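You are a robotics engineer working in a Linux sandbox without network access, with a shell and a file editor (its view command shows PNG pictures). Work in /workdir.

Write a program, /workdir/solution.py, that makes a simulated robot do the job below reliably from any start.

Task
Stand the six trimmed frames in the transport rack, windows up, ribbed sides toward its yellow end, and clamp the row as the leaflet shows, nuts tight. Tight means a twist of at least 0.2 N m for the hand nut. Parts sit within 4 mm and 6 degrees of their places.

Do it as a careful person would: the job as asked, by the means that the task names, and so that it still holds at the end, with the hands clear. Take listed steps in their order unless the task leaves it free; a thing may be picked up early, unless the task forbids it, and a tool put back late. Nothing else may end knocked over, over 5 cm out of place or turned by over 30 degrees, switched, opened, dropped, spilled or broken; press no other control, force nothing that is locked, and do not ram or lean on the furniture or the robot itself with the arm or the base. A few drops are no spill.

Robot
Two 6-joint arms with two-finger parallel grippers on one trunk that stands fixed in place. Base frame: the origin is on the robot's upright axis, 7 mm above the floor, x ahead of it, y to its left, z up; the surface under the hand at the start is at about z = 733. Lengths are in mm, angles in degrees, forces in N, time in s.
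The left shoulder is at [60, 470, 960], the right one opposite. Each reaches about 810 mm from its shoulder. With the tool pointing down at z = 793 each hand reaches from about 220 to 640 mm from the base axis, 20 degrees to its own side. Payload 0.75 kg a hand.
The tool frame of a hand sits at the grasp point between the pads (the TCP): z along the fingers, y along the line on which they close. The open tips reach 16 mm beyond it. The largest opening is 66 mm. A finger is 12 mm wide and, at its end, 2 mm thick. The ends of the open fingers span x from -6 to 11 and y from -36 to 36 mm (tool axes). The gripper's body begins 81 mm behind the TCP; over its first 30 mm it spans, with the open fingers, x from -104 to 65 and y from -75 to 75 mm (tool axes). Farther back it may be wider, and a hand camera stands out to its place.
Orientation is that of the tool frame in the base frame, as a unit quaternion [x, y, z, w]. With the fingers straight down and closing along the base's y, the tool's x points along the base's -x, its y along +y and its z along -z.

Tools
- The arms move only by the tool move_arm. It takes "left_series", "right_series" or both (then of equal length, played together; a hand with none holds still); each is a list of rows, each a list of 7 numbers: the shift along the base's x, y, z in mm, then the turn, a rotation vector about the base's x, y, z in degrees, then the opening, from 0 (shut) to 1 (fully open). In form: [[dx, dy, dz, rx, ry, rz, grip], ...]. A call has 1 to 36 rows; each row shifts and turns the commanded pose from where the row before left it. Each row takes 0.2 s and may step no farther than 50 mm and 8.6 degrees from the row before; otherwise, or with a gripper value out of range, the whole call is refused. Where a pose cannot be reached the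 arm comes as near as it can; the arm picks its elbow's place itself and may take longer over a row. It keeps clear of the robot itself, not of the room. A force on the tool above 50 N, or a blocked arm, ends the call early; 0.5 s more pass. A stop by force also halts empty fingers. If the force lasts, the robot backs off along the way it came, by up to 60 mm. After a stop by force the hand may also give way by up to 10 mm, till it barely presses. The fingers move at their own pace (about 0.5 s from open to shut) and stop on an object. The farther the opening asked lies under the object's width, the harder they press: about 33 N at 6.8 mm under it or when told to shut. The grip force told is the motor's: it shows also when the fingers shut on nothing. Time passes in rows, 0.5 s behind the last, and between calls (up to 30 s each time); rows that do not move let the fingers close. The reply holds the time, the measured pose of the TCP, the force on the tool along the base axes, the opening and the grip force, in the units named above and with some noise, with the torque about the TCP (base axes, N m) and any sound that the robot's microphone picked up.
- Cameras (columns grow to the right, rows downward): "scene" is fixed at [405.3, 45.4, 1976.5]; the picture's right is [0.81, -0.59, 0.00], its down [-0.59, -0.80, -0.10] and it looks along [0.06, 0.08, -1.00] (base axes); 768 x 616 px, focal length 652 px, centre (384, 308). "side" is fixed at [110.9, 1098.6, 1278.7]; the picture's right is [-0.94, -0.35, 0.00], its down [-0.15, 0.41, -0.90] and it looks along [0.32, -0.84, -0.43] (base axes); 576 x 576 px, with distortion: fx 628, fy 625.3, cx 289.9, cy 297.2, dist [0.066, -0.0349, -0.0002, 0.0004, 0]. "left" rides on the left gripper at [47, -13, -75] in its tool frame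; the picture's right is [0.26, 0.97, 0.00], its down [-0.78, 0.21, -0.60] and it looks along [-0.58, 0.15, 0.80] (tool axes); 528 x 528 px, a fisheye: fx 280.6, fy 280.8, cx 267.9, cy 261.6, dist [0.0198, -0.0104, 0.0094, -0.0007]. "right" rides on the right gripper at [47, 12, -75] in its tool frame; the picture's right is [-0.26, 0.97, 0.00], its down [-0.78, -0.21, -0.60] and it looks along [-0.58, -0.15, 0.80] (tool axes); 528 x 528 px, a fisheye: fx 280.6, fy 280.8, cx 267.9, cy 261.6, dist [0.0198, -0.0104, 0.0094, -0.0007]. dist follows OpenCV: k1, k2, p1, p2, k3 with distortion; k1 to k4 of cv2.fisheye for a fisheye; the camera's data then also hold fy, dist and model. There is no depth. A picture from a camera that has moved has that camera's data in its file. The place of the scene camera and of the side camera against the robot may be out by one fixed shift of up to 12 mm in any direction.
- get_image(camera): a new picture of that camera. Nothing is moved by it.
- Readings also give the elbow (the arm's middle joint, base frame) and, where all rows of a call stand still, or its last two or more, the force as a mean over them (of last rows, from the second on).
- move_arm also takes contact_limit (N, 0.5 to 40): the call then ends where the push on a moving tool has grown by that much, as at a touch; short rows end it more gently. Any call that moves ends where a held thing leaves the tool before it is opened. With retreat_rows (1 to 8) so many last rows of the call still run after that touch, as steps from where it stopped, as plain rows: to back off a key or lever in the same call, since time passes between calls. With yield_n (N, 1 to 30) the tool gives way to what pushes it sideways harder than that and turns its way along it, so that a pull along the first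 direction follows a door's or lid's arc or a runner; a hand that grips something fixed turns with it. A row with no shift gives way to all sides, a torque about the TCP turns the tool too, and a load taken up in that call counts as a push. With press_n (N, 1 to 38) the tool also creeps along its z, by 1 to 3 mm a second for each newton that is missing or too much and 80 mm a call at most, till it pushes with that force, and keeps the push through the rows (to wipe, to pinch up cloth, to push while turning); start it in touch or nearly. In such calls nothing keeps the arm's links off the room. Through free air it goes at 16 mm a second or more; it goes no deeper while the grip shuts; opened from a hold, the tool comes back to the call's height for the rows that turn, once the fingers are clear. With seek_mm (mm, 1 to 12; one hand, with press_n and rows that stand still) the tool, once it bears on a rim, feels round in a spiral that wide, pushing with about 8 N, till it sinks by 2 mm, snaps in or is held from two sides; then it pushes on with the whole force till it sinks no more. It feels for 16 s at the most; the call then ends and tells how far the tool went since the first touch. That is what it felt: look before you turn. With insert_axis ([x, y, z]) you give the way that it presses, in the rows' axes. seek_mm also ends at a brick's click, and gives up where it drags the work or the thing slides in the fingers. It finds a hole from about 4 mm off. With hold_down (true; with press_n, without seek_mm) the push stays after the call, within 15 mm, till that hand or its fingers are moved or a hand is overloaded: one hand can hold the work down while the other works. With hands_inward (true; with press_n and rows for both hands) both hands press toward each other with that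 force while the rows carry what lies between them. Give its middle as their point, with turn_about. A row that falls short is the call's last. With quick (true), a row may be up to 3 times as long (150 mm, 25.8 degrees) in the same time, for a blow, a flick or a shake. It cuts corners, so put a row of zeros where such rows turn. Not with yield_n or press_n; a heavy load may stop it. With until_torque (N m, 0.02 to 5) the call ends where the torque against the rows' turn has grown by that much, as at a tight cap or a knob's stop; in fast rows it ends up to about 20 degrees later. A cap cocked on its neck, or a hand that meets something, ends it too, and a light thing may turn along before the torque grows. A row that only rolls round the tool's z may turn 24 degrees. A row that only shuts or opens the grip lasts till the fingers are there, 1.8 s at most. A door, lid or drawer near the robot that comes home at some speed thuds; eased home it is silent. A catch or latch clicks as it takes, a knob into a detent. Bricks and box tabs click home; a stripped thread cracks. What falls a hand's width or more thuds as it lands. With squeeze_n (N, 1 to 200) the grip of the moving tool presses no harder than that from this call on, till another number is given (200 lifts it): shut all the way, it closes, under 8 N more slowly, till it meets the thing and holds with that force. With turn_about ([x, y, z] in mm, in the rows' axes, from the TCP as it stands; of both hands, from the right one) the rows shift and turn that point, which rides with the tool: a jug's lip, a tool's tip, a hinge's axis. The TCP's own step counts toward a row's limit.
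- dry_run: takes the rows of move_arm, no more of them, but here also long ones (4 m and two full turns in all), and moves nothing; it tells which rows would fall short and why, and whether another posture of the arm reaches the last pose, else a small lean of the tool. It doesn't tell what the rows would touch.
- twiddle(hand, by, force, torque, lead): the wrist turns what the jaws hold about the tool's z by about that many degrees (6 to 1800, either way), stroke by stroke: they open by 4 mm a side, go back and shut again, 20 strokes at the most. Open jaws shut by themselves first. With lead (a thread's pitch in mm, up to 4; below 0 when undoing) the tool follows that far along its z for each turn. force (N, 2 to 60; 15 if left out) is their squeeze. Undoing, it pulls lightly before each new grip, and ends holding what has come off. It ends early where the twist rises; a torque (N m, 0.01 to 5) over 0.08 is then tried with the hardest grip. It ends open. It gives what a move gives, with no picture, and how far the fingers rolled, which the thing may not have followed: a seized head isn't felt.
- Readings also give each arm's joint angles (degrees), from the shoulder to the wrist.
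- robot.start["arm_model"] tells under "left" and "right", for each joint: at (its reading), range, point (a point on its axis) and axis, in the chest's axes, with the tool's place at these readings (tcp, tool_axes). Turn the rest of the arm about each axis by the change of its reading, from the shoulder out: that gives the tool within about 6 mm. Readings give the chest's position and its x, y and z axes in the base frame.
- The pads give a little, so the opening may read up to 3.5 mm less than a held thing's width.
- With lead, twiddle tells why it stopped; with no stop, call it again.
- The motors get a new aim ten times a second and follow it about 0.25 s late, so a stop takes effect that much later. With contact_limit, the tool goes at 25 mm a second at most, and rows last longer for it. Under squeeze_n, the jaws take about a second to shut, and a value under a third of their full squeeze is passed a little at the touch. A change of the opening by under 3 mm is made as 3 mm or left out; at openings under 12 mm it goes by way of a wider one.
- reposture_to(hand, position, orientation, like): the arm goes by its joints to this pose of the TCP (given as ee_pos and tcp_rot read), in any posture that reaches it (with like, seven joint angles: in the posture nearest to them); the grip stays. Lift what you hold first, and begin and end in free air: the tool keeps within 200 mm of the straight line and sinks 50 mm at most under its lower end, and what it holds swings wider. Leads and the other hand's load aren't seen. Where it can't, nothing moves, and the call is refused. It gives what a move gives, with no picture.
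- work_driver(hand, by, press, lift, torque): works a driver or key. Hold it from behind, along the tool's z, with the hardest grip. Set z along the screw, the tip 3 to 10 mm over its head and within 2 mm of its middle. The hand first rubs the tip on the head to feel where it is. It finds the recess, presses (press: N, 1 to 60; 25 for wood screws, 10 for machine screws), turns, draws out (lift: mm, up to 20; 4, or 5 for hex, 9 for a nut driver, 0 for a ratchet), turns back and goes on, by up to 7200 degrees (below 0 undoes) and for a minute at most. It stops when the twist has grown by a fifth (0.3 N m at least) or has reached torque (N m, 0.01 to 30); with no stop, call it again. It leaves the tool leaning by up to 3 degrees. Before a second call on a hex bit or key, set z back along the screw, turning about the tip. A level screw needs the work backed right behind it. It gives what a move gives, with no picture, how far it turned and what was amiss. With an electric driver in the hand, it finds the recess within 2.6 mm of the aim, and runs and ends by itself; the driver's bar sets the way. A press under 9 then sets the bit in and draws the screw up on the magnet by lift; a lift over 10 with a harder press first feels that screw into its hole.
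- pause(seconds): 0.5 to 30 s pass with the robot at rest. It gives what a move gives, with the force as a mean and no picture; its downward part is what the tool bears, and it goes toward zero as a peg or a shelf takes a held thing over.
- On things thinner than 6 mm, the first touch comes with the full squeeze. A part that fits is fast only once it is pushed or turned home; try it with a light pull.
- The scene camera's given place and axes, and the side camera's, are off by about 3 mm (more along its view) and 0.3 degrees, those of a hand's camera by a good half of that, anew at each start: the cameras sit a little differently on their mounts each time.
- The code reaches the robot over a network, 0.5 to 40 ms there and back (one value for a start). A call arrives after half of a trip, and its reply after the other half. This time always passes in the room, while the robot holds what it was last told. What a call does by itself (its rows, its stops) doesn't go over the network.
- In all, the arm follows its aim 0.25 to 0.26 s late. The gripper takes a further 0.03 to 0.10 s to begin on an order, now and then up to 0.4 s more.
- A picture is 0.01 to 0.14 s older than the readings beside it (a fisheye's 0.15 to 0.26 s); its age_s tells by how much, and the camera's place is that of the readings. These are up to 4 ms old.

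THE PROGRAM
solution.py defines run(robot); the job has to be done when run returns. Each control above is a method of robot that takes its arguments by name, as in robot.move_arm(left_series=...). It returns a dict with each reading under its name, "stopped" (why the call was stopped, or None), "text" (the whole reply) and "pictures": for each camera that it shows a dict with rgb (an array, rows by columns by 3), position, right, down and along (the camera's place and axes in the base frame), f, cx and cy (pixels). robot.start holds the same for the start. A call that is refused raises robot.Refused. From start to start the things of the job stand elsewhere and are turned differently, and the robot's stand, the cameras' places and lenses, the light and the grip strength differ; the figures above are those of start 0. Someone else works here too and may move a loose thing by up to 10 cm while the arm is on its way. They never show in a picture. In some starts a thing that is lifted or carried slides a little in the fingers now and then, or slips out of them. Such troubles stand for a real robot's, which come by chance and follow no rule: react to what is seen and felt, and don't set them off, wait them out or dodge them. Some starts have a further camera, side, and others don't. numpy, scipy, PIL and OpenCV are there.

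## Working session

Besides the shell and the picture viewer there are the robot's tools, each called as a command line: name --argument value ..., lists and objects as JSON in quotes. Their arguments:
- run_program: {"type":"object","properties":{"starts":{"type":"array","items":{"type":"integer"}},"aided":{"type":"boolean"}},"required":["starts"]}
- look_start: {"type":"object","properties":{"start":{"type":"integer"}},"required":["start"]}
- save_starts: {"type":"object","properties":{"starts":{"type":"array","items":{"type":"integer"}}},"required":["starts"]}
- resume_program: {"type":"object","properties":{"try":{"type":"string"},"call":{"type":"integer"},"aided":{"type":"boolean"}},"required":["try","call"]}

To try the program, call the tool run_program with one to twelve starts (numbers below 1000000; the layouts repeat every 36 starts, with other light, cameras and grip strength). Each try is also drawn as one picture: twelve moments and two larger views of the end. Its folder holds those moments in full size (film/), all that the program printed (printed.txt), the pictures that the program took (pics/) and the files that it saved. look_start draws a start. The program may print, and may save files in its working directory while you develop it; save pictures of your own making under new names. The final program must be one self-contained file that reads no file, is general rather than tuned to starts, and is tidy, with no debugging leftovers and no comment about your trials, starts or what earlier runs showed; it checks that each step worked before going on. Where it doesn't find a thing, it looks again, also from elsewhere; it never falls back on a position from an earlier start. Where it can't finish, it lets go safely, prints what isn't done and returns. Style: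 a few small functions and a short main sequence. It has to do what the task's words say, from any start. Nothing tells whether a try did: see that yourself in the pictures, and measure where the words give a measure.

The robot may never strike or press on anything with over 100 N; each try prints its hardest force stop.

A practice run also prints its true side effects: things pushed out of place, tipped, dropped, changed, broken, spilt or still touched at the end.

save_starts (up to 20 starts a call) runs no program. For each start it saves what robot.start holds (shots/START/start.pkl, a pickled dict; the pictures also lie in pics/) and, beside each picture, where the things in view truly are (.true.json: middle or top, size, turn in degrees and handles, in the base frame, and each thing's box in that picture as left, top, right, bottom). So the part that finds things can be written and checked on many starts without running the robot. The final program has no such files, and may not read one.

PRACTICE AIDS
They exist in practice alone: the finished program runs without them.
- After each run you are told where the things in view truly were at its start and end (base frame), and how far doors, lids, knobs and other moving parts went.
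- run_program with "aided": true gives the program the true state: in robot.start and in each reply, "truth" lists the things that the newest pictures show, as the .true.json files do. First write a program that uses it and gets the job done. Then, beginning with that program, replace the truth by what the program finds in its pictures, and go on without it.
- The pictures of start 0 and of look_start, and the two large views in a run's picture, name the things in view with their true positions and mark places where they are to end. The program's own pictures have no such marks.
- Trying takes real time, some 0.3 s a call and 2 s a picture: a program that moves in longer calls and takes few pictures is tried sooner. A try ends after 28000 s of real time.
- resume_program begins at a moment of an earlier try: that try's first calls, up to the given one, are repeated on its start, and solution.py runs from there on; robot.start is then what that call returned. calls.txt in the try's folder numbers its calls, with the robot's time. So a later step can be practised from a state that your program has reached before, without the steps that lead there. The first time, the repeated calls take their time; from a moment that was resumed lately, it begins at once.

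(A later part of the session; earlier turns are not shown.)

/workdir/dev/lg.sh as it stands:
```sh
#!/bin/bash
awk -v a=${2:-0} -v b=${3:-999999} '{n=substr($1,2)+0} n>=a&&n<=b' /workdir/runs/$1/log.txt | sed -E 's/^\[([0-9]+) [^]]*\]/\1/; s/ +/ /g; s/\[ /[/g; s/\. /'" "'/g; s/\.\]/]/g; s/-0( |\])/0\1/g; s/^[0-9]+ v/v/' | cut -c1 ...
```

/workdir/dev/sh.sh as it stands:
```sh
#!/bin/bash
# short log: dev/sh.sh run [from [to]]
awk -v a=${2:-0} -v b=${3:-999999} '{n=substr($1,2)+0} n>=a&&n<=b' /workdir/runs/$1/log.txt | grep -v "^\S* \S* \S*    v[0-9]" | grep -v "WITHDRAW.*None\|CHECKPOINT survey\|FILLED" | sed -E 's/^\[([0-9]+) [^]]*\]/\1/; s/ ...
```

View /tmp/m.png

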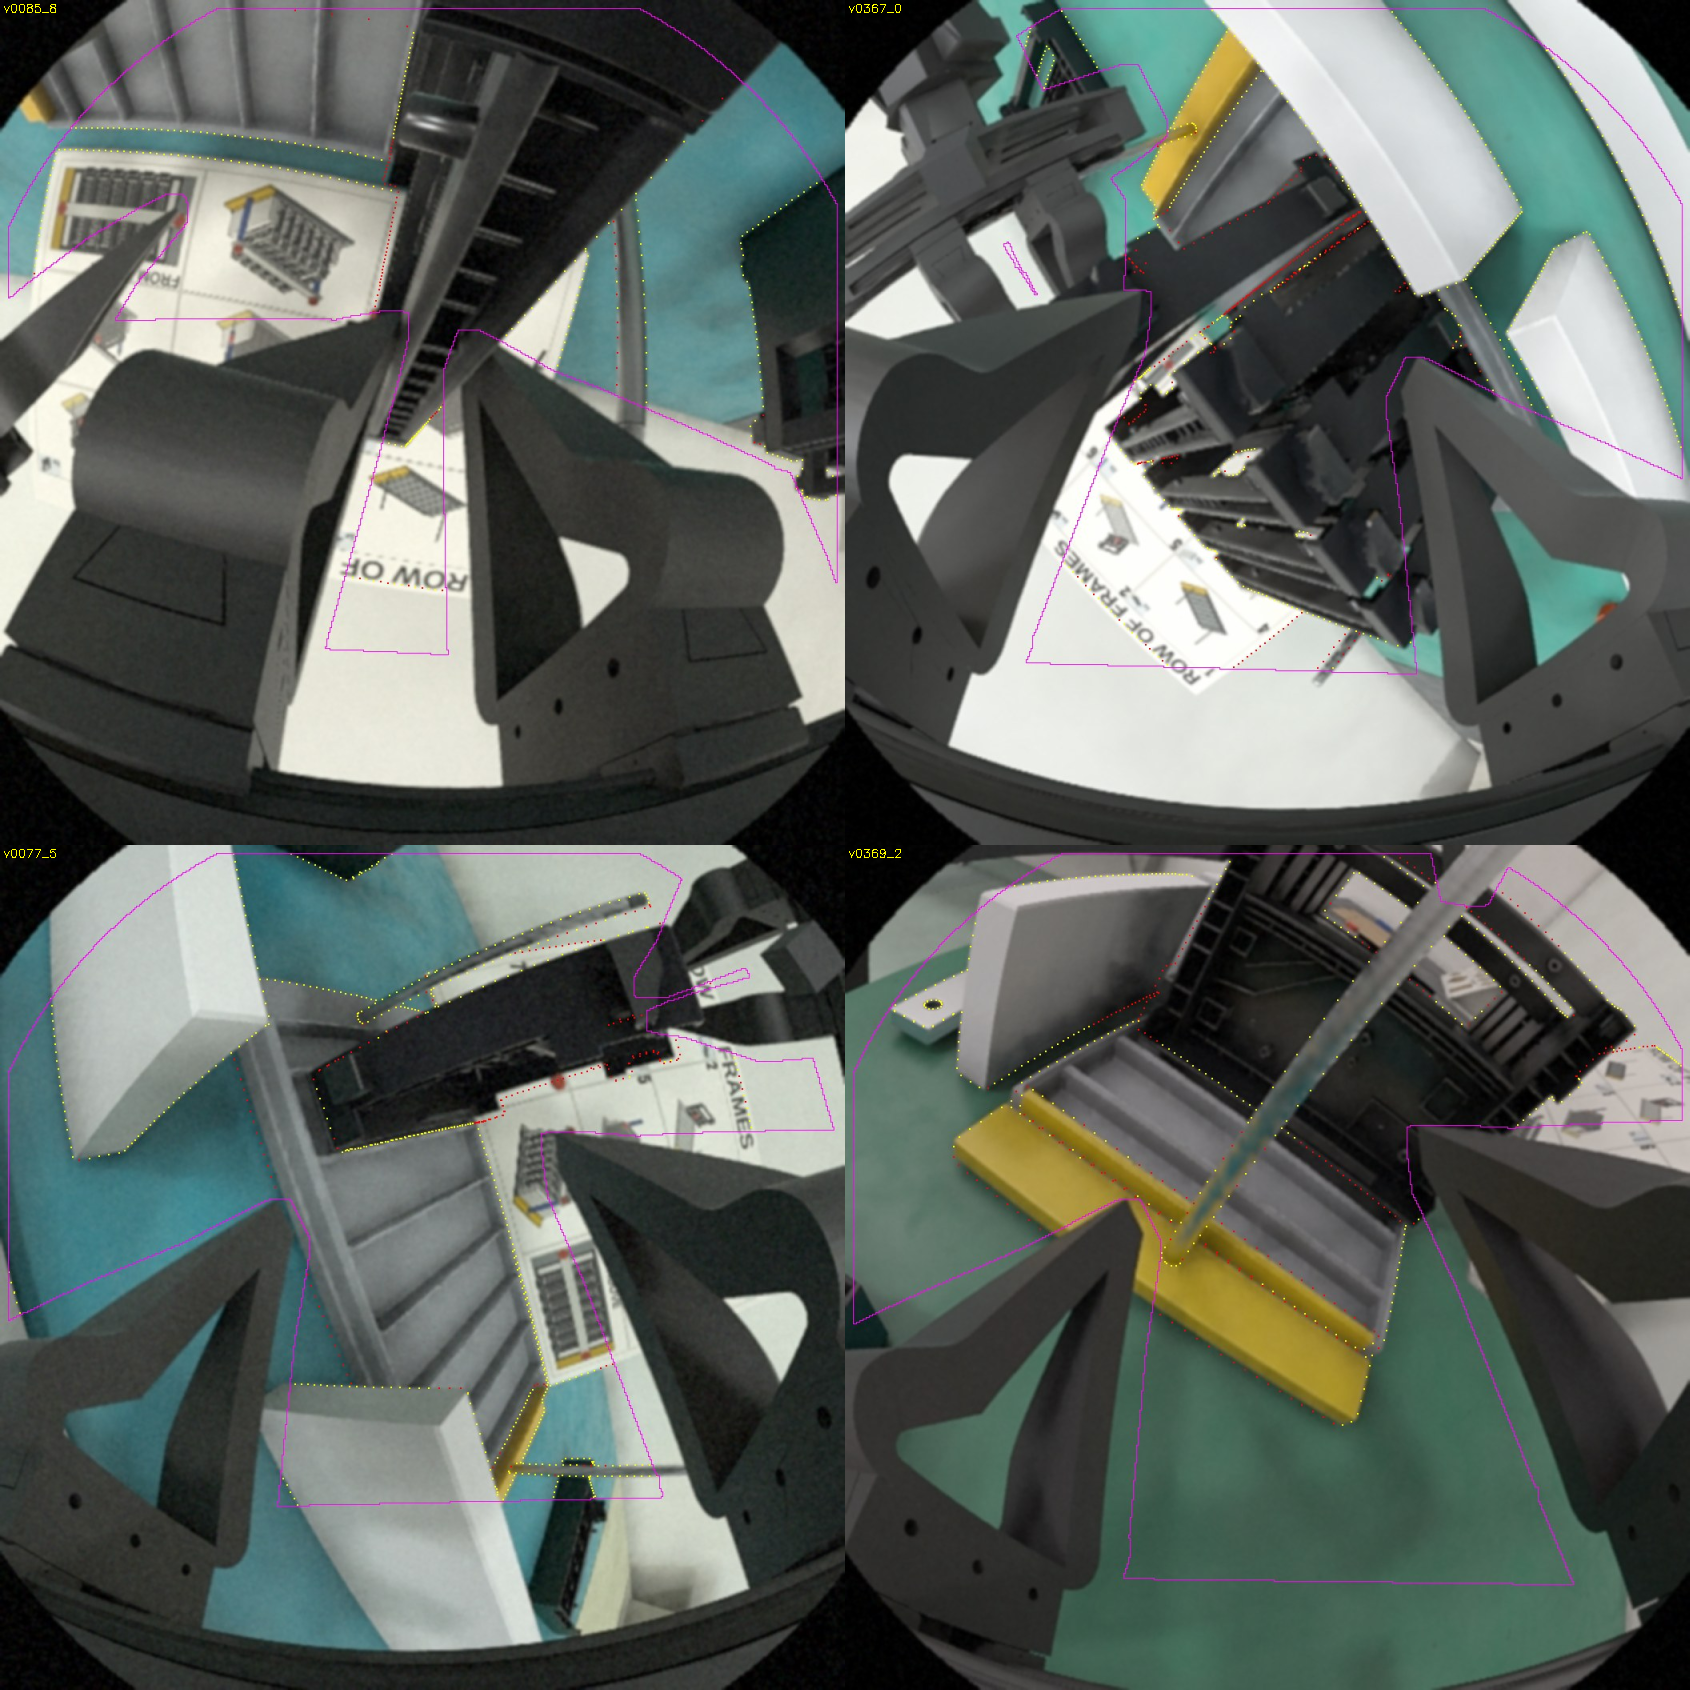

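```bash
cd /workdir && dev/lg.sh 025_start9 1392 1480 | head -20; sed -n '1395,1412p' runs/025_start9/calls.txt | cut -c1-220; ls runs/025_start9/pics | tail -3; cat runs/025_start9/pics/$(ls runs/025_start9/pics | grep json | tail -1); echo; W=130 dev/sh.sh 025_start5 0 3000 | grep -v "CHECKP\|EXCH\|FOUND\|taken"; du -sh runs/025*; df -h /workdir | tail -1
```

```text
v1392_2 l ra6 pa9 ba9 tu9 fr5 fr6 le6 *nu6 d161 moved 0.6 0.3 err [3 1.2 1 -26.5 -177.9 -0.1]
v1392_3 l ra6 pa9 ba9 tu9 fr5 fr6 le7 *nu6 d161 moved 1.1 1.0 err [3.3 1.1 0.7 -26.6 -177.2 -0.8]
v1392_4 l ra6 pa9 ba9 tu9 fr5 fr6 le7 *nu6 d164 moved 3.7 10.3 err [4.5 0.4 -1.7 -25.3 -169.3 -8.2]
1392 sits True [167.2 -0.2 195.5] true [168 -0.3 195 ] 180 235.0
1392 FILLED nut cpu 461 mem 337
1392 CHECKPOINT tighten
v1398_5 l ra9 fr8 fr6 pa9 ba9 *nu9 le9 bo9 d145 moved 1.2 0.0 err [2.3 0.4 -0.1 0 0 32.1]
1404 stroke 42 False z 193.2 [-168.2 -0.7 195 ] 0 -32.0
v1406_6 l ra9 fr7 fr7 fr5 pa9 ba9 *nu9 le9 bo9 d108 moved 0.4 0.1 err [2.2 0.7 -0.2 0 0 0.1]
1412 stroke 42 False z 192.1 [-168 0.3 194 ] 0 0.0
v1414_7 l ra9 fr8 fr7 fr4 pa9 ba9 *nu8 le9 bo9 d109 moved 0.1 0.0 err [2.2 0.8 -0.3 0 0 -31.9]
1420 stroke 42 False z 191.0 [-168 0.3 193 ] 0 32.0
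v1422_8 l ra9 fr7 fr7 fr4 pa9 ba9 *nu9 le9 bo9 d108 moved 0.2 0.0 err [2.1 0.9 0.6 0 0 -66.9]
1428 stroke 42 False z 189.9 [-168 0.3 191 ] 0 67.0
v1430_9 l ra9 fr8 fr7 fr4 pa9 ba9 *nu9 le9 bo9 d109 moved 0.1 0.0 err [2.1 0.8 0.5 0 0 -102.9]
1436 stroke 42 False z 188.9 [-168 0.3 190 ] 0 103.0
v1438_0 l ra9 fr7 fr7 fr5 pa9 ba9 *nu8 le9 bo9 d108 moved 0.1 0.0 err [2 0.9 0.4 0 0 -135.9]
1445 stroke 42 False z 187.8 [-168 0.3 189 ] 0 136.0
v1447_1 l ra9 fr8 fr7 fr4 pa9 ba9 *nu9 le9 bo9 d109 moved 0.1 0.0 err [2.1 0.9 0.2 0 0 -165.8]
1451 REPLY {'stopped': 'stopped in row 11 (left hand): the held thing left the tool; the commanded pose is now the measured one'}
1395 2566.8 s move_arm
1396 2571.1 s move_arm
1397 2572.1 s pause
1398 2572.1 s get_image
1399 2574.9 s move_arm
1400 2576.5 s move_arm
1401 2584.6 s move_arm
1402 2590.8 s move_arm
1403 2592.3 s move_arm
1404 2598.0 s move_arm
1405 2599.0 s pause
1406 2599.1 s get_image
1407 2600.8 s move_arm
1408 2602.3 s move_arm
1409 2610.4 s move_arm
1410 2616.6 s move_arm
1411 2618.1 s move_arm
1412 2623.8 s move_arm
983_right.png
995_right.json
995_right.png
{"position": [438.4, -170.7, 1125.8], "right": [-0.4735, 0.8721, 0.123], "down": [0.2808, 0.0172, 0.9596], "along": [0.8349, 0.4889, -0.253], "f": 280.6, "cx": 267.9, "cy": 261.6, "fy": 280.8, "dist": [0.0198, -0.0104, 0.0094, -0.0007], "model": "fisheye", "age_s": 0.201}
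58 TAKE frame [581 197 821] left at[0 67 -10] z[0.3 0 -0.9] y[-0.1 1 0 ] c0.6 [31 39 65 -14 61 44]
69 INSERT left [45 46 50 -14 70 49]
0.3 
99 sits True [-105.9 1.7 87.6] true [-104 1 88] 90 90.0
103 TAKE frame [543 278 821] left at[25 67 -10] z[0.5 0 -0.9] y[0 1 0] c0.7 [29 18 104 -24 33 44]
117 TAKE frame [306 -118 1002] right at[-35 68 -7] z[-0.4 0.7 -0.6] y[-0.7 0.3 0.7] c2.0 [38 -3 109 52 74 -32]
129 INSERT right [45 46 94 161 52 -78]
14.5 14.3 19.3 19.3 13.5 1.7 
223 sits True [-60.7 0.5 86.2] true [-62 -1 88] 90 90.0
228 TAKE frame [543 356 820] left at[-35 67 -10] z[0.5 0 -0.9] y[0 1 0] c1.0 [16 11 115 -16 26 26]
242 INSERT left [56 54 37 -25 73 60]
13.7 -0.5 
282 sits False [-19 5.9 87.5] true [-20 1 88] 90 90.0
282 TROUBLE a frame does not sit in its place @ assemble fill
341 TAKE frame [520 -23 833] right at[0 67 -10] z[0.6 0 -0.8] y[0 1 0] c1.2 [55 50 49 -37 61 68]
356 INSERT right [54 48 54 -38 57 71]
12.7 12.5 12.8 12.4 12.4 12.5 9.0 11.1 10.9 11.1 11.2 11.3 11.2 10.9 10.7 11.0 11.0 11.4 11.1 11.6 11.7 
600 TROUBLE a frame does not go in @ assemble fill insert
601 WITHDRAW right frame
684 TAKE frame [535 422 820] left at[25 67 -10] z[0.5 0 -0.9] y[0.1 1 0 ] c0.7 [8 9 117 -6 24 9]
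703 TAKE frame [392 28 1009] right at[-35 67 -10] z[0.2 0.8 -0.6] y[0.7 0.3 0.6] c1.6 [46 7 97 48 37 67]
714 INSERT right [58 46 56 -39 62 -110]
0.6 
750 sits True [-20.7 -3.5 87.8] true [-21 0 88] 90 90.0
754 TAKE frame [380 -276 820] right at[0 67 -10] z[0.5 -0.2 -0.9] y[0.3 0.9 0 ] c0.4 [47 6 122 -39 47 93]
768 INSERT right [49 43 58 -26 59 60]
12.3 11.9 12.3 12.2 12.3 12.6 12.8 12.2 12.1 15.7 17.2 4.2 15.2 4.9 15.8 5.1 16.1 16.0 4.8 4.1 15.7 
1004 TROUBLE a frame does not go in @ assemble fill insert
1005 WITHDRAW right frame
1085 TAKE frame [404 -284 820] right at[0 67 -10] z[0.5 0 -0.9] y[0 1 0] c0.4 [39 3 126 -36 32 67]
1097 INSERT right [49 45 55 -24 62 57]
12.6 12.8 12.6 12.4 12.4 13.4 12.8 12.3 1.1 
1216 sits True [21.8 1.1 88.2] true [22 1 88] 90 90.0
1221 TAKE frame [598 -387 763] right at[0 68 -7] z[0.1 0.1 -1 ] y[-0.6 0.8 0 ] c2.1 [1 55 59 7 59 -43]
1243 TAKE frame [409 -284 820] right at[0 67 -10] z[0.3 0.1 -0.9] y[-0.2 1 0 ] c0.7 [34 5 119 -14 38 35]
1255 INSERT right [44 41 59 -14 65 48]
12.7 1.8 
1297 sits False [63.2 4.5 87.3] true [64 2 88] 90 90.0
1297 TROUBLE a frame does not sit in its place @ assemble fill
1357 TAKE frame [521 -106 833] right at[0 67 -10] z[0.3 0 -0.9] y[0 1 0] c0.8 [44 42 57 -15 68 48]
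1370 INSERT right [44 41 59 -14 65 48]
13.2 12.9 13.1 13.1 12.7 12.4 1.3 
1466 sits True [63.4 0.3 87.8] true [64 1 88] 90 90.0
1469 TAKE frame [327 -442 763] right at[-35 68 -7] z[0 -0.2 -1 ] y[1 -0.1 0 ] c2.2 [15 25 120 -15 40 123]
1480 INSERT right [18 40 105 112 74 -58]
12.6 0.9 
1522 sits True [104.6 1.3 87.9] true [105 2 88] 90 90.0
1526 TAKE pad [377 108 790] left at[0 -44 37] z[0 0.1 -1 ] y[1 0 0] c0.4 [47 32 88 -6 66 -42]
1550 TAKE pad [418 444 790] left at[0 80 37] z[0.2 -0.9 -0.4] y[-1 -0.2 0 ] c1.0 [-38 35 113 56 81 29]
1560 INSERT left [61 35 109 -102 50 -30]
0.4 
1594 sits True [-139.9 0.2 58.6] true [-138 0 58] 0 0.0
1599 TAKE pad [359 -93 790] right at[0 -80 37] z[0.2 0.9 -0.5] y[1 -0.2 0 ] c0.6 [25 23 136 113 50 22]
1612 INSERT right [53 25 125 -112 44 -22]
-2.4 
1643 sits True [138.2 0.7 57.6] true [139 1 58] 0 0.0
1646 TAKE tube [359 255 833] left at[0 0 68] z[0.4 -0.3 -0.9] y[0.6 0.8 0 ] c0.5 [35 -6 134 3 23 -5]
1659 INSERT left [38 28 84 -6 38 12]
1.6 
1698 sits False [-168.2 0.2 85.1] true [-168 1 91] 0 -5.0
1698 TROUBLE a tube does not sit in its place @ assemble fill
1755 TAKE tube [521 126 837] left at[0 0 68] z[0.6 -0.3 -0.8] y[0.5 0.9 0 ] c0.8 [39 24 94 -16 22 22]
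1769 INSERT left [39 25 94 -15 23 21]
149.9 149.3 149.5 149.6 148.2 147.8 148.6 148.7 148.9 148.0 148.1 146.9 148.7 148.9 148.8 148.8 148.3 148.2 147.2 146.7 146.6 
2036 TROUBLE a tube does not go in @ assemble fill insert
2036 WITHDRAW left tube
2113 TAKE tube [442 314 823] left at[0 0 68] z[0.5 -0.2 -0.9] y[0.4 0.9 0 ] c0.6 [22 2 126 -1 22 1]
2126 INSERT left [38 28 84 -7 38 13]
149.3 149.0 147.8 148.2 147.0 147.7 148.1 148.4 147.9 145.9 147.1 148.0 148.2 147.9 148.3 148.2 146.4 147.0 146.1 146.0 146.2 
2379 TROUBLE a tube does not go in @ assemble fill insert
2379 WITHDRAW left tube
2458 TAKE tube [367 314 833] left at[0 0 68] z[0.4 -0.3 -0.9] y[0.5 0.8 0 ] c0.3 [24 -11 138 11 23 -18]
2471 INSERT left [36 27 85 6 39 -11]
149.6 149.1 150.5 149.0 147.6 146.5 145.8 147.4 147.9 92.6 147.3 146.2 145.7 147.3 the 
2675 WITHDRAW left tube
2756 TAKE tube [472 349 823] left at[0 0 68] z[0.5 -0.2 -0.9] y[0.4 0.9 0 ] c0.3 [15 5 122 9 23 -15]
2769 INSERT left [36 27 85 7 38 -12]
148.2 148.0 147.1 147.0 145.6 147.8 92.5 149.1 147.7 148.7 147.4 147.1 147.0 146.2 the 
2961 WITHDRAW left tube
165M	runs/025_start0
121M	runs/025_start2
237M	runs/025_start5
171M	runs/025_start9
/dev/vda        252G  3.3G   78G   5% /
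```

```bash
cd /workdir; cat mk.sh; wc -l src/*.py; cat src/1_geo.py src/2_shapes.py
```

```text
#!/bin/bash
cd /workdir/src; cat [1-9]_*.py "$@" > ../solution.py; python3 -m py_compile ../solution.py; rm -rf ../__pycache__
   70 src/1_geo.py
  122 src/2_shapes.py
  193 src/3_arm.py
  295 src/4_vision.py
  199 src/5_find.py
  135 src/6_paths.py
  135 src/7_grasps.py
  252 src/8_skills.py
   61 src/9_main.py
   40 src/exp.py
    8 src/exp2.py
   47 src/exp3.py
   56 src/hook.py
 1613 total
"""Stands six frames in the transport rack and clamps the row with pads, tubes, bar and nuts.

One Kalman filter fits edge models of the things to the pictures; it also calibrates the arms.
Grasps, stopovers and paths are searched against the same models. Units: mm and degrees.
"""
import collections
import contextlib
import itertools
import operator

import cv2
import numpy as np
from numpy.linalg import inv, norm
from scipy.spatial import Delaunay, cKDTree
from scipy.spatial.transform import Rotation

X, Y, Z = np.eye(3)
RNG = np.random.default_rng(0)
first = operator.itemgetter(0)


class Trouble(Exception):
    """A step did not work."""


# ---------------------------------------------------------------- poses (4 x 4, also in stacks)

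def pose(place=(0, 0, 0), spin=(0, 0, 0)):
    place, spin = np.broadcast_arrays(place, np.radians(spin))
    M = np.zeros(place.shape[:-1] + (4, 4))
    M[..., :3, :3] = Rotation.from_rotvec(spin.reshape(-1, 3).copy()).as_matrix().reshape(spin.shape + (3,))
    M[..., :3, 3], M[..., 3, 3] = place, 1
    return M


def turn(axis, angle):
    return pose(spin=np.multiply.outer(angle, axis))


def place_of(M):
    return M[..., :3, 3]


def spin_of(M):
    return Rotation.from_matrix(M[..., :3, :3]).as_rotvec(degrees=True)


def apply(M, points):
    return points @ np.swapaxes(M[..., :3, :3], -1, -2) + M[..., None, :3, 3]


def unit(v):
    return v / (norm(v, axis=-1, keepdims=True) + 1e-12)


def gap(A, B):
    """Distance and angle between two poses."""
    return norm(place_of(A - B), axis=-1), norm(spin_of(inv(A) @ B), axis=-1)


def line(A, B, count):
    """Poses on the straight way from A to B, without A."""
    D, share = inv(A) @ B, np.linspace(0, 1, count + 1)[1:, None]
    return A @ pose(share * place_of(D), share * spin_of(D))


def grid(*axes):
    return np.stack(np.meshgrid(*axes, indexing="ij"), -1).reshape(-1, len(axes))


# ---------------------------------------------------------------- shapes of the things

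WALL, TABLE, BLACK, WHITE, GREY, YELLOW, RED, BLUE, WOOD, STEEL = range(10)
COLOURS = np.array([(190, 190, 190), (45, 100, 90), (13, 17, 16), (190, 190, 185), (100, 100, 98),
                    (170, 130, 30), (140, 50, 45), (40, 62, 105), (115, 83, 55), (150, 150, 150)], float)


def box(paint, x, y, z):
    """A part with these ranges; a single number is a half width."""
    return paint, False, *np.transpose([(-r, r) if np.isscalar(r) else sorted(r) for r in (x, y, z)])


def rod(paint, radius, z, x=0):
    return paint, True, *box(paint, (x - radius, x + radius), radius, z)[2:]


def mirrored(part, axis=X):
    paint, is_rod, low, high = part
    return [part, (paint, is_rod, np.where(axis, -high, low), np.where(axis, -low, high))]


def skin(low, high, step):
    """Points on the faces of the unit cube, about a step apart on a box of this size."""
    cube = grid(*[np.linspace(0, 1, 2 + int(abs(size) / step)) for size in high - low])
    return cube[(abs(cube - .5) > .499).any(1)]


class Shape:
    """Painted boxes and upright cylinders."""

    def __init__(self, *parts):
        self.parts = parts
        self.paint, self.rods, low, high = map(np.array, zip(*parts))
        self.mid, self.half = (low + high) / 2, (high - low) / 2
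        self.low, self.high = low.min(0), high.max(0)
        self.corners, self.points = grid(*zip(self.low, self.high)), self.surface(9)

    def surface(self, step):
        points = []
        for mid, half, is_rod in zip(self.mid, self.half, self.rods):
            cube = 2 * skin(-half, half, step) - 1
            if is_rod:
                cube[:, :2] /= np.maximum(1, norm(cube[:, :2], axis=1))[:, None]
            points.append(mid + half * cube)
        return np.vstack(points)

    def distance(self, points):
        """Signed distance of each point; beyond 45 mm only a lower bound."""
        result = norm(points - np.clip(points, self.low, self.high), axis=1)
        near = result < 45
        offset = abs(points[near, None] - self.mid)
        excess = offset - self.half
        excess[:, self.rods, 0] = norm(offset[:, self.rods, :2], axis=2) - self.half[self.rods, 0]
        excess[:, self.rods, 1] = -99
        result[near] = (norm(np.maximum(excess, 0), axis=2) + np.minimum(excess.max(2), 0)).min(1)
        return result

    def hit(self, eye, rays):
        """Depth and paint where rays from the eye first meet the shape."""
        depth, paint = np.full(len(rays), np.inf), np.zeros(len(rays), int)
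        a, b = (self.low - eye) / (rays + 1e-12), (self.high - eye) / (rays + 1e-12)
        some = np.minimum(a, b).max(1) < np.maximum(a, b).min(1)
        rays = rays[some] + 1e-12
        centre, reach = (self.mid - eye) / rays[:, None], self.half / abs(rays[:, None])
        to_axis, flat = (self.mid - eye)[self.rods, :2], (rays[:, :2] ** 2).sum(1, keepdims=True)
        nearest = rays[:, :2] @ to_axis.T / flat
        chord = nearest ** 2 - ((to_axis ** 2).sum(1) - self.half[self.rods, 0] ** 2) / flat
        centre[:, self.rods, :2], reach[:, self.rods, :2] = nearest[..., None], np.sqrt(chord.clip(0))[..., None]
        enter, leave = (centre - reach).max(2), (centre + reach).min(2)
        enter[(enter >= leave) | (enter < 0)] = np.inf
        depth[some], paint[some] = enter.min(1), self.paint[enter.argmin(1)]
        return depth, paint

    def edges(self, eye, step):
        """Points and directions along the edges and outlines."""
        ends = []
        for mid, half, is_rod in zip(self.mid, self.half, self.rods):
            if is_rod:
                x, y = (eye - mid)[:2]
                graze = np.arctan2(y, x) + np.array([-1, 1]) * np.arccos(min(1, half[0] / np.hypot(x, y)))
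                pairs = [[(np.cos(a), np.sin(a), z) for z in (-1, 1)] for a in graze]
                pairs += [[(np.cos(a + d), np.sin(a + d), z) for d in (0, .01)]
                          for a in np.arange(0, 6.28, min(.5, step / half[0])) for z in (-1, 1)]
            else:
                pairs = [[np.roll((t, u, v), k) for t in (-1, 1)]
                         for k in range(3) if half[k] > step / 2 for u in (-1, 1) for v in (-1, 1)]
            ends += list(mid + half * np.reshape(pairs, (-1, 2, 3)))
        start, end = np.swapaxes(ends, 0, 1)
        count = np.maximum(1, norm(end - start, axis=1) // step).astype(int)
        share = np.concatenate([(np.arange(n) + .5) / n for n in count])
        start, way = np.repeat(start, count, 0), np.repeat(end - start, count, 0)
        return start + way * share[:, None], unit(way)


FLOOR, WALLS, STUD_X, STUD_TOP = 12, 24, 168, 190
SHAPES = {
    "rack": Shape(box(GREY, (-185, 154), 98, (0, FLOOR)), box(YELLOW, (154, 185), 98, (0, FLOOR)),
                  box(YELLOW, (149.5, 153), 91, (FLOOR, WALLS)), box(GREY, (-153, -149.5), 91, (FLOOR, WALLS)),
                  *mirrored(box(GREY, 153, (91, 94.5), (FLOOR, WALLS)), Y),
                  *[box(GREY, (x - 1.5, x + 1.5), 91, (FLOOR, WALLS)) for x in range(-126, 127, 42)],
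                  *mirrored(rod(STEEL, 4, (FLOOR, STUD_TOP), STUD_X))),
    "frame": Shape(box(BLACK, 88, (-75, -73), 18), box(BLACK, 88, (-73, 12.5), (-18, 6)),
                   box(BLACK, 77, (60.5, 75), (-18, -2)),
                   box(BLACK, (-102, -88), (53, 65), (-13, 12)), box(BLACK, (-95, -88), (-60, -45), (-13, 1)),
                   *mirrored(box(BLACK, (75, 88), (12.5, 61), (-18, 6))),
                   *mirrored(box(BLACK, (77, 88), (61, 75), (-18, 15))),
                   *mirrored(box(BLACK, (86, 88), (-73, -57), 18)),
                   *mirrored(box(BLACK, (86, 88), (25, 40), (6, 18)))),
    "pad": Shape(box(WHITE, 10, 88, 45)),
    "squashed pad": Shape(box(WHITE, 5.5, 88, 45)),
    "tube": Shape(rod(BLUE, 9.8, 78)),
    "bar": Shape(box(WHITE, 185, 15, (7.6, 8)), box(TABLE, 185, 15, (-2, 7.5)), box(WHITE, 126, 12, (-8, -2)),
                 *mirrored(rod(BLACK, 4.7, (7.9, 8.02), STUD_X))),
    "nut": Shape(rod(RED, 14.6, 8), rod(BLACK, 4.2, 8.02)),
    "board": Shape(box(WOOD, 55, 35, (0, 10)), *mirrored(rod(STEEL, 4, (10, 40), 30))),
    "leaflet": Shape(box(WHITE, 210, 148, (-10, 0))),
    "table": Shape(box(TABLE, (120, 950), 800, (-40, 0))),
    "platform": Shape(box(BLACK, (-300, 182), 615, (700, 845)),
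                      *mirrored(box(BLACK, (-10, 130), (400, 540), (845, 930)), Y)),
}
```

```bash
cd /workdir; cat src/3_arm.py
```

```text
# ---------------------------------------------------------------- arms

ELBOW, FOREARM, HAND = np.array([59.55, 0, 300]), 300, 199.7
JOINT_LOW, JOINT_HIGH = np.array([-100, -70, 24, -162, 16, -163]), np.array([110, 68.5, 160, 162, 118, 163])
LEVERS = np.array([10, 10, 7, 5, 5, 3])
MOUNTS = {"left": pose((46.18, -13.83, -74.85), (-31.16, -23.94, 72.45)),
          "right": pose((46.74, 12.96, -75.0), (-25.66, -33.36, 100.8))}


def wedge(front, back, step):
    """Points on a block that tapers between two rectangles (x0, x1, y0, y1, z)."""
    u, v, w = skin(np.array([*back[0:3:2], back[4]]), np.array([*back[1:4:2], front[4]]), step).T
    x0, x1, y0, y1, z = np.outer(front, 1 - w) + np.outer(back, w)
    return np.c_[x0 + u * (x1 - x0), y0 + v * (y1 - y0), z]


FINGER = [wedge((-6, 6, 0, 2, 16), (-13, 13, 1, 11, -8), 5),
          wedge((-13, 13, 1, 11, -8), (-28, 28, 5, 28, -46), 10),
          wedge((-29, 29, 5, 29, -48), (-26, 26, 6, 27, -72), 14)]
PALM = [wedge((-21, 21, -75, 75, -73), (-21, 21, -75, 75, -102), 15),
        wedge((-30, 30, -26, 26, -102), (-25, 25, -30, 30, -220), 20),
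        wedge((-104, -30, -23, 23, -99), (-114, -30, -23, 23, -150), 16)]
CAMERA = wedge((-13, 13, -13, 13, -1), (-13, 13, -13, 13, -26), 14)
LIMBS = [wedge((-25, 25, -30, 30, 60), (-25, 90, -35, 35, 325), 40),
         wedge((-22, 22, -30, 30, 0), (-22, 22, -30, 30, 300), 24)]


def fingers(opening):
    return [(part + Y * opening / 2) * (1, side, 1) for part in FINGER for side in (-1, 1)]


class Arm:
    """Kinematics and motion. Joint angles are true ones unless they are called read."""

    def __init__(self, world, name):
        self.world, self.name, self.side = world, name, -1 if name == "left" else 1
        self.shoulder, self.mount = np.array([60, -470 * self.side, 960]), MOUNTS[name]
        self.joint_error = self.depends_on = world.unknowns([.7, .7, .7, 2.5, 2.5, 2.5])
        self.mount_error = world.unknowns([2, 2, 2.5, .2, .2, .2])
        self.lag, self.heading, self.jaws, self.held, self.width = np.zeros(6), np.zeros(6), 66, None, 0
        self.note(world.robot.start)
        self.command, self.wanted = self.fk(self.read), self.read

    def links(self, q):
        q1, q2, q3, q4, q5, q6 = np.moveaxis(q, -1, 0)
        upper = pose(self.shoulder) @ turn(Z, self.side * q1) @ turn(Y, q2)
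        fore = upper @ pose(ELBOW) @ turn(Y, q3) @ turn(Z, self.side * q4)
        return upper, fore, fore @ pose(FOREARM * Z) @ turn(Y, q5) @ turn(Z, self.side * q6) @ pose(HAND * Z)

    def fk(self, q):
        return self.links(q)[2]

    def ik(self, M):
        x, y, z = np.moveaxis(place_of(M) - HAND * M[..., :3, 2] - self.shoulder, -1, 0)
        upper, crank = norm(ELBOW), np.arctan2(ELBOW[0], ELBOW[2])
        bend = np.arccos(np.clip((x * x + y * y + z * z - upper ** 2 - FOREARM ** 2) / (2 * upper * FOREARM), -1, 1))
        lean = np.arctan2(np.hypot(x, y), z) - np.arctan2(FOREARM * np.sin(bend), upper + FOREARM * np.cos(bend))
        W = turn(Y, -np.degrees(lean + bend)) @ turn(Z, -np.degrees(np.arctan2(y, x))) @ M
        angles = (np.arctan2(y, x), lean - crank, bend + crank, np.arctan2(W[..., 1, 2], W[..., 0, 2]),
                  np.arccos(W[..., 2, 2].clip(-1, 1)), np.arctan2(W[..., 2, 1], -W[..., 2, 0]))
        return np.degrees(np.stack(angles, -1)) * [self.side, 1, 1, self.side, 1, self.side]

    @property
    def offsets(self):
        return self.world.state[self.joint_error]

    @property
    def q(self):
        return self.read + self.offsets

    @property
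    def tool(self):
        return self.fk(self.q)

    @property
    def grasp(self):
        return inv(self.held.pose) @ self.tool

    @property
    def other(self):
        return next(arm for arm in self.world.arms if arm is not self)

    def frame(self, state):
        return self.fk(self.read + state[..., self.joint_error])

    def blocks(self, q, opening):
        """The arm as convex clouds of points: fingers first, the upper arm last."""
        upper, fore, tool = self.links(q)
        hand = fingers(opening) + PALM + [apply(self.mount, CAMERA)]
        return [apply(tool, part) for part in hand] + [apply(fore, LIMBS[1]), apply(upper, LIMBS[0])]

    def note(self, reply):
        spin = Rotation.from_quat(reply[self.name + "_tcp_rot"]).as_rotvec(degrees=True)
        self.read = self.ik(pose(reply[self.name + "_ee_pos"], spin))
        self.opening, self.torque = reply[self.name + "_opening"], np.array(reply[self.name + "_ft_torque"])

    def softness(self, read):
        """How far each joint sags under the arm's weight, and how far it trails by friction."""
        upper, fore, tool = self.links(read + np.vstack([np.zeros(6), np.eye(6)]) * .01)
        height = place_of(fore)[:, 2] / 300 + .65 * fore[:, 2, 2] + .167 * tool[:, 2, 2]
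        load = (height[0] - height[1:]) / np.radians(.01)
        band = np.array([.16, .55 + .44 * abs(load[1]), .36, .14, .2, .15])
        return load * [0, 1.05, .6, 2.7, 1.2, 0] + self.lag, band

    def rows_to(self, read, heading, quick=False):
        """Rows that bring the joints to these angles when they come from this side."""
        sag, band = self.softness(read)
        aim = self.fk(read - sag + band * heading)
        step = np.r_[place_of(aim - self.command), spin_of(aim @ inv(self.command))]
        count = 1 + int(max(norm(step[:3]) / 48, norm(step[3:]) / 8.4) / (3 if quick else 1))
        step = np.r_[(step[:3] / count).round(1), (step[3:] / count).round(2)]
        origin = place_of(self.command)
        self.command = pose(origin + count * step[:3], count * step[3:]) @ pose(-origin) @ self.command
        self.wanted, self.heading = read, heading
        return [[*step.tolist(), self.jaws / 66]] * count

    def still(self, count):
        return [[0, 0, 0, 0, 0, 0, self.jaws / 66]] * count

    def resync(self):
        """Make the commanded pose known, with the arm resting where it is."""
        read = self.read - self.softness(self.read)[0]
        self.command = self.fk(read)
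        self.note(self.world.robot.reposture_to(
            hand=self.name, position=place_of(self.command).tolist(), like=np.insert(read, 2, 0).tolist(),
            orientation=Rotation.from_matrix(self.command[:3, :3]).as_quat().tolist()))
        self.wanted, self.heading = self.read, np.zeros(6)

    def learn(self):
        """In free air: take what the last move fell short by into account."""
        self.lag = np.clip(self.lag + .7 * (self.read - self.wanted) * abs(self.heading), -1.5, 1.5)
        self.wanted = self.read

    def grip(self, opening):
        """Relax the joints, then move the fingers."""
        if opening != self.jaws:
            rows = self.rows_to(self.read, np.zeros(6))
            self.jaws = float(opening)
            play({self: rows + self.still(3)})
            self.wanted = self.read


def in_reach(q, slack=0):
    return ((q > JOINT_LOW - slack) & (q < JOINT_HIGH + slack)).all(-1)


def play(series, **options):
    """Play the rows of one arm, or of both together."""
    world = next(iter(series)).world
    for start in range(0, max(map(len, series.values())), 36):
        batch = {arm.name + "_series": rows[start:start + 36] for arm, rows in series.items()}
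        reply = world.robot.move_arm(**batch, **options)
        for arm in world.arms:
            arm.note(reply)
            if reply["stopped"]:
                arm.resync()
        if reply["stopped"]:
            raise Trouble(reply["stopped"])


def follow(paths, pace, **options):
    """Take each arm through its joint angles at so many mm a row; slow moves take up the slack first."""
    series, quick = {arm: [] for arm in paths}, pace > 40
    for goals in zip(*paths.values()):
        starts = np.array([arm.wanted for arm in paths])
        ways = np.subtract(goals, [arm.offsets for arm in paths]) - starts
        headings, count = np.sign(ways) * (abs(ways) > .02), 1 + int(norm(ways * LEVERS, axis=1).max() / pace)
        slack = pace < 20 and (headings != [arm.heading for arm in paths]).any()
        for share in np.arange(0 if slack else 1, count + 1) / count:
            steps = [arm.rows_to(*aim, quick) for arm, *aim in zip(paths, starts + share * ways, headings)]
            for arm, rows in zip(paths, steps):
                series[arm] += rows + arm.still(max(map(len, steps)) - len(rows))
    play({arm: rows + arm.still(1) for arm, rows in series.items()}, quick=quick, **options)


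def glide(arm, tool, pace=12):
    """Move the tool straight to a pose."""
    start = arm.fk(arm.wanted + arm.offsets)
    path = arm.ik(line(start, tool, 1 + int(np.dot(gap(start, tool), (1, 2)) / max(10, pace / 2))))
    if not in_reach(path, slack=6).all():
        raise Trouble(f"the {arm.name} arm does not reach that far")
    follow({arm: path}, pace)


def settle(arm, tool, within, points=np.zeros((1, 3))):
    """In free air: creep up to a pose until these points of the tool's frame are so near to where they belong."""
    for attempt in range(8):
        glide(arm, tool)
        arm.learn()
        if norm((apply(arm.tool, points) - apply(tool, points)) * (1, 1, .5), axis=1).max() < within + .1 * attempt:
            break
```

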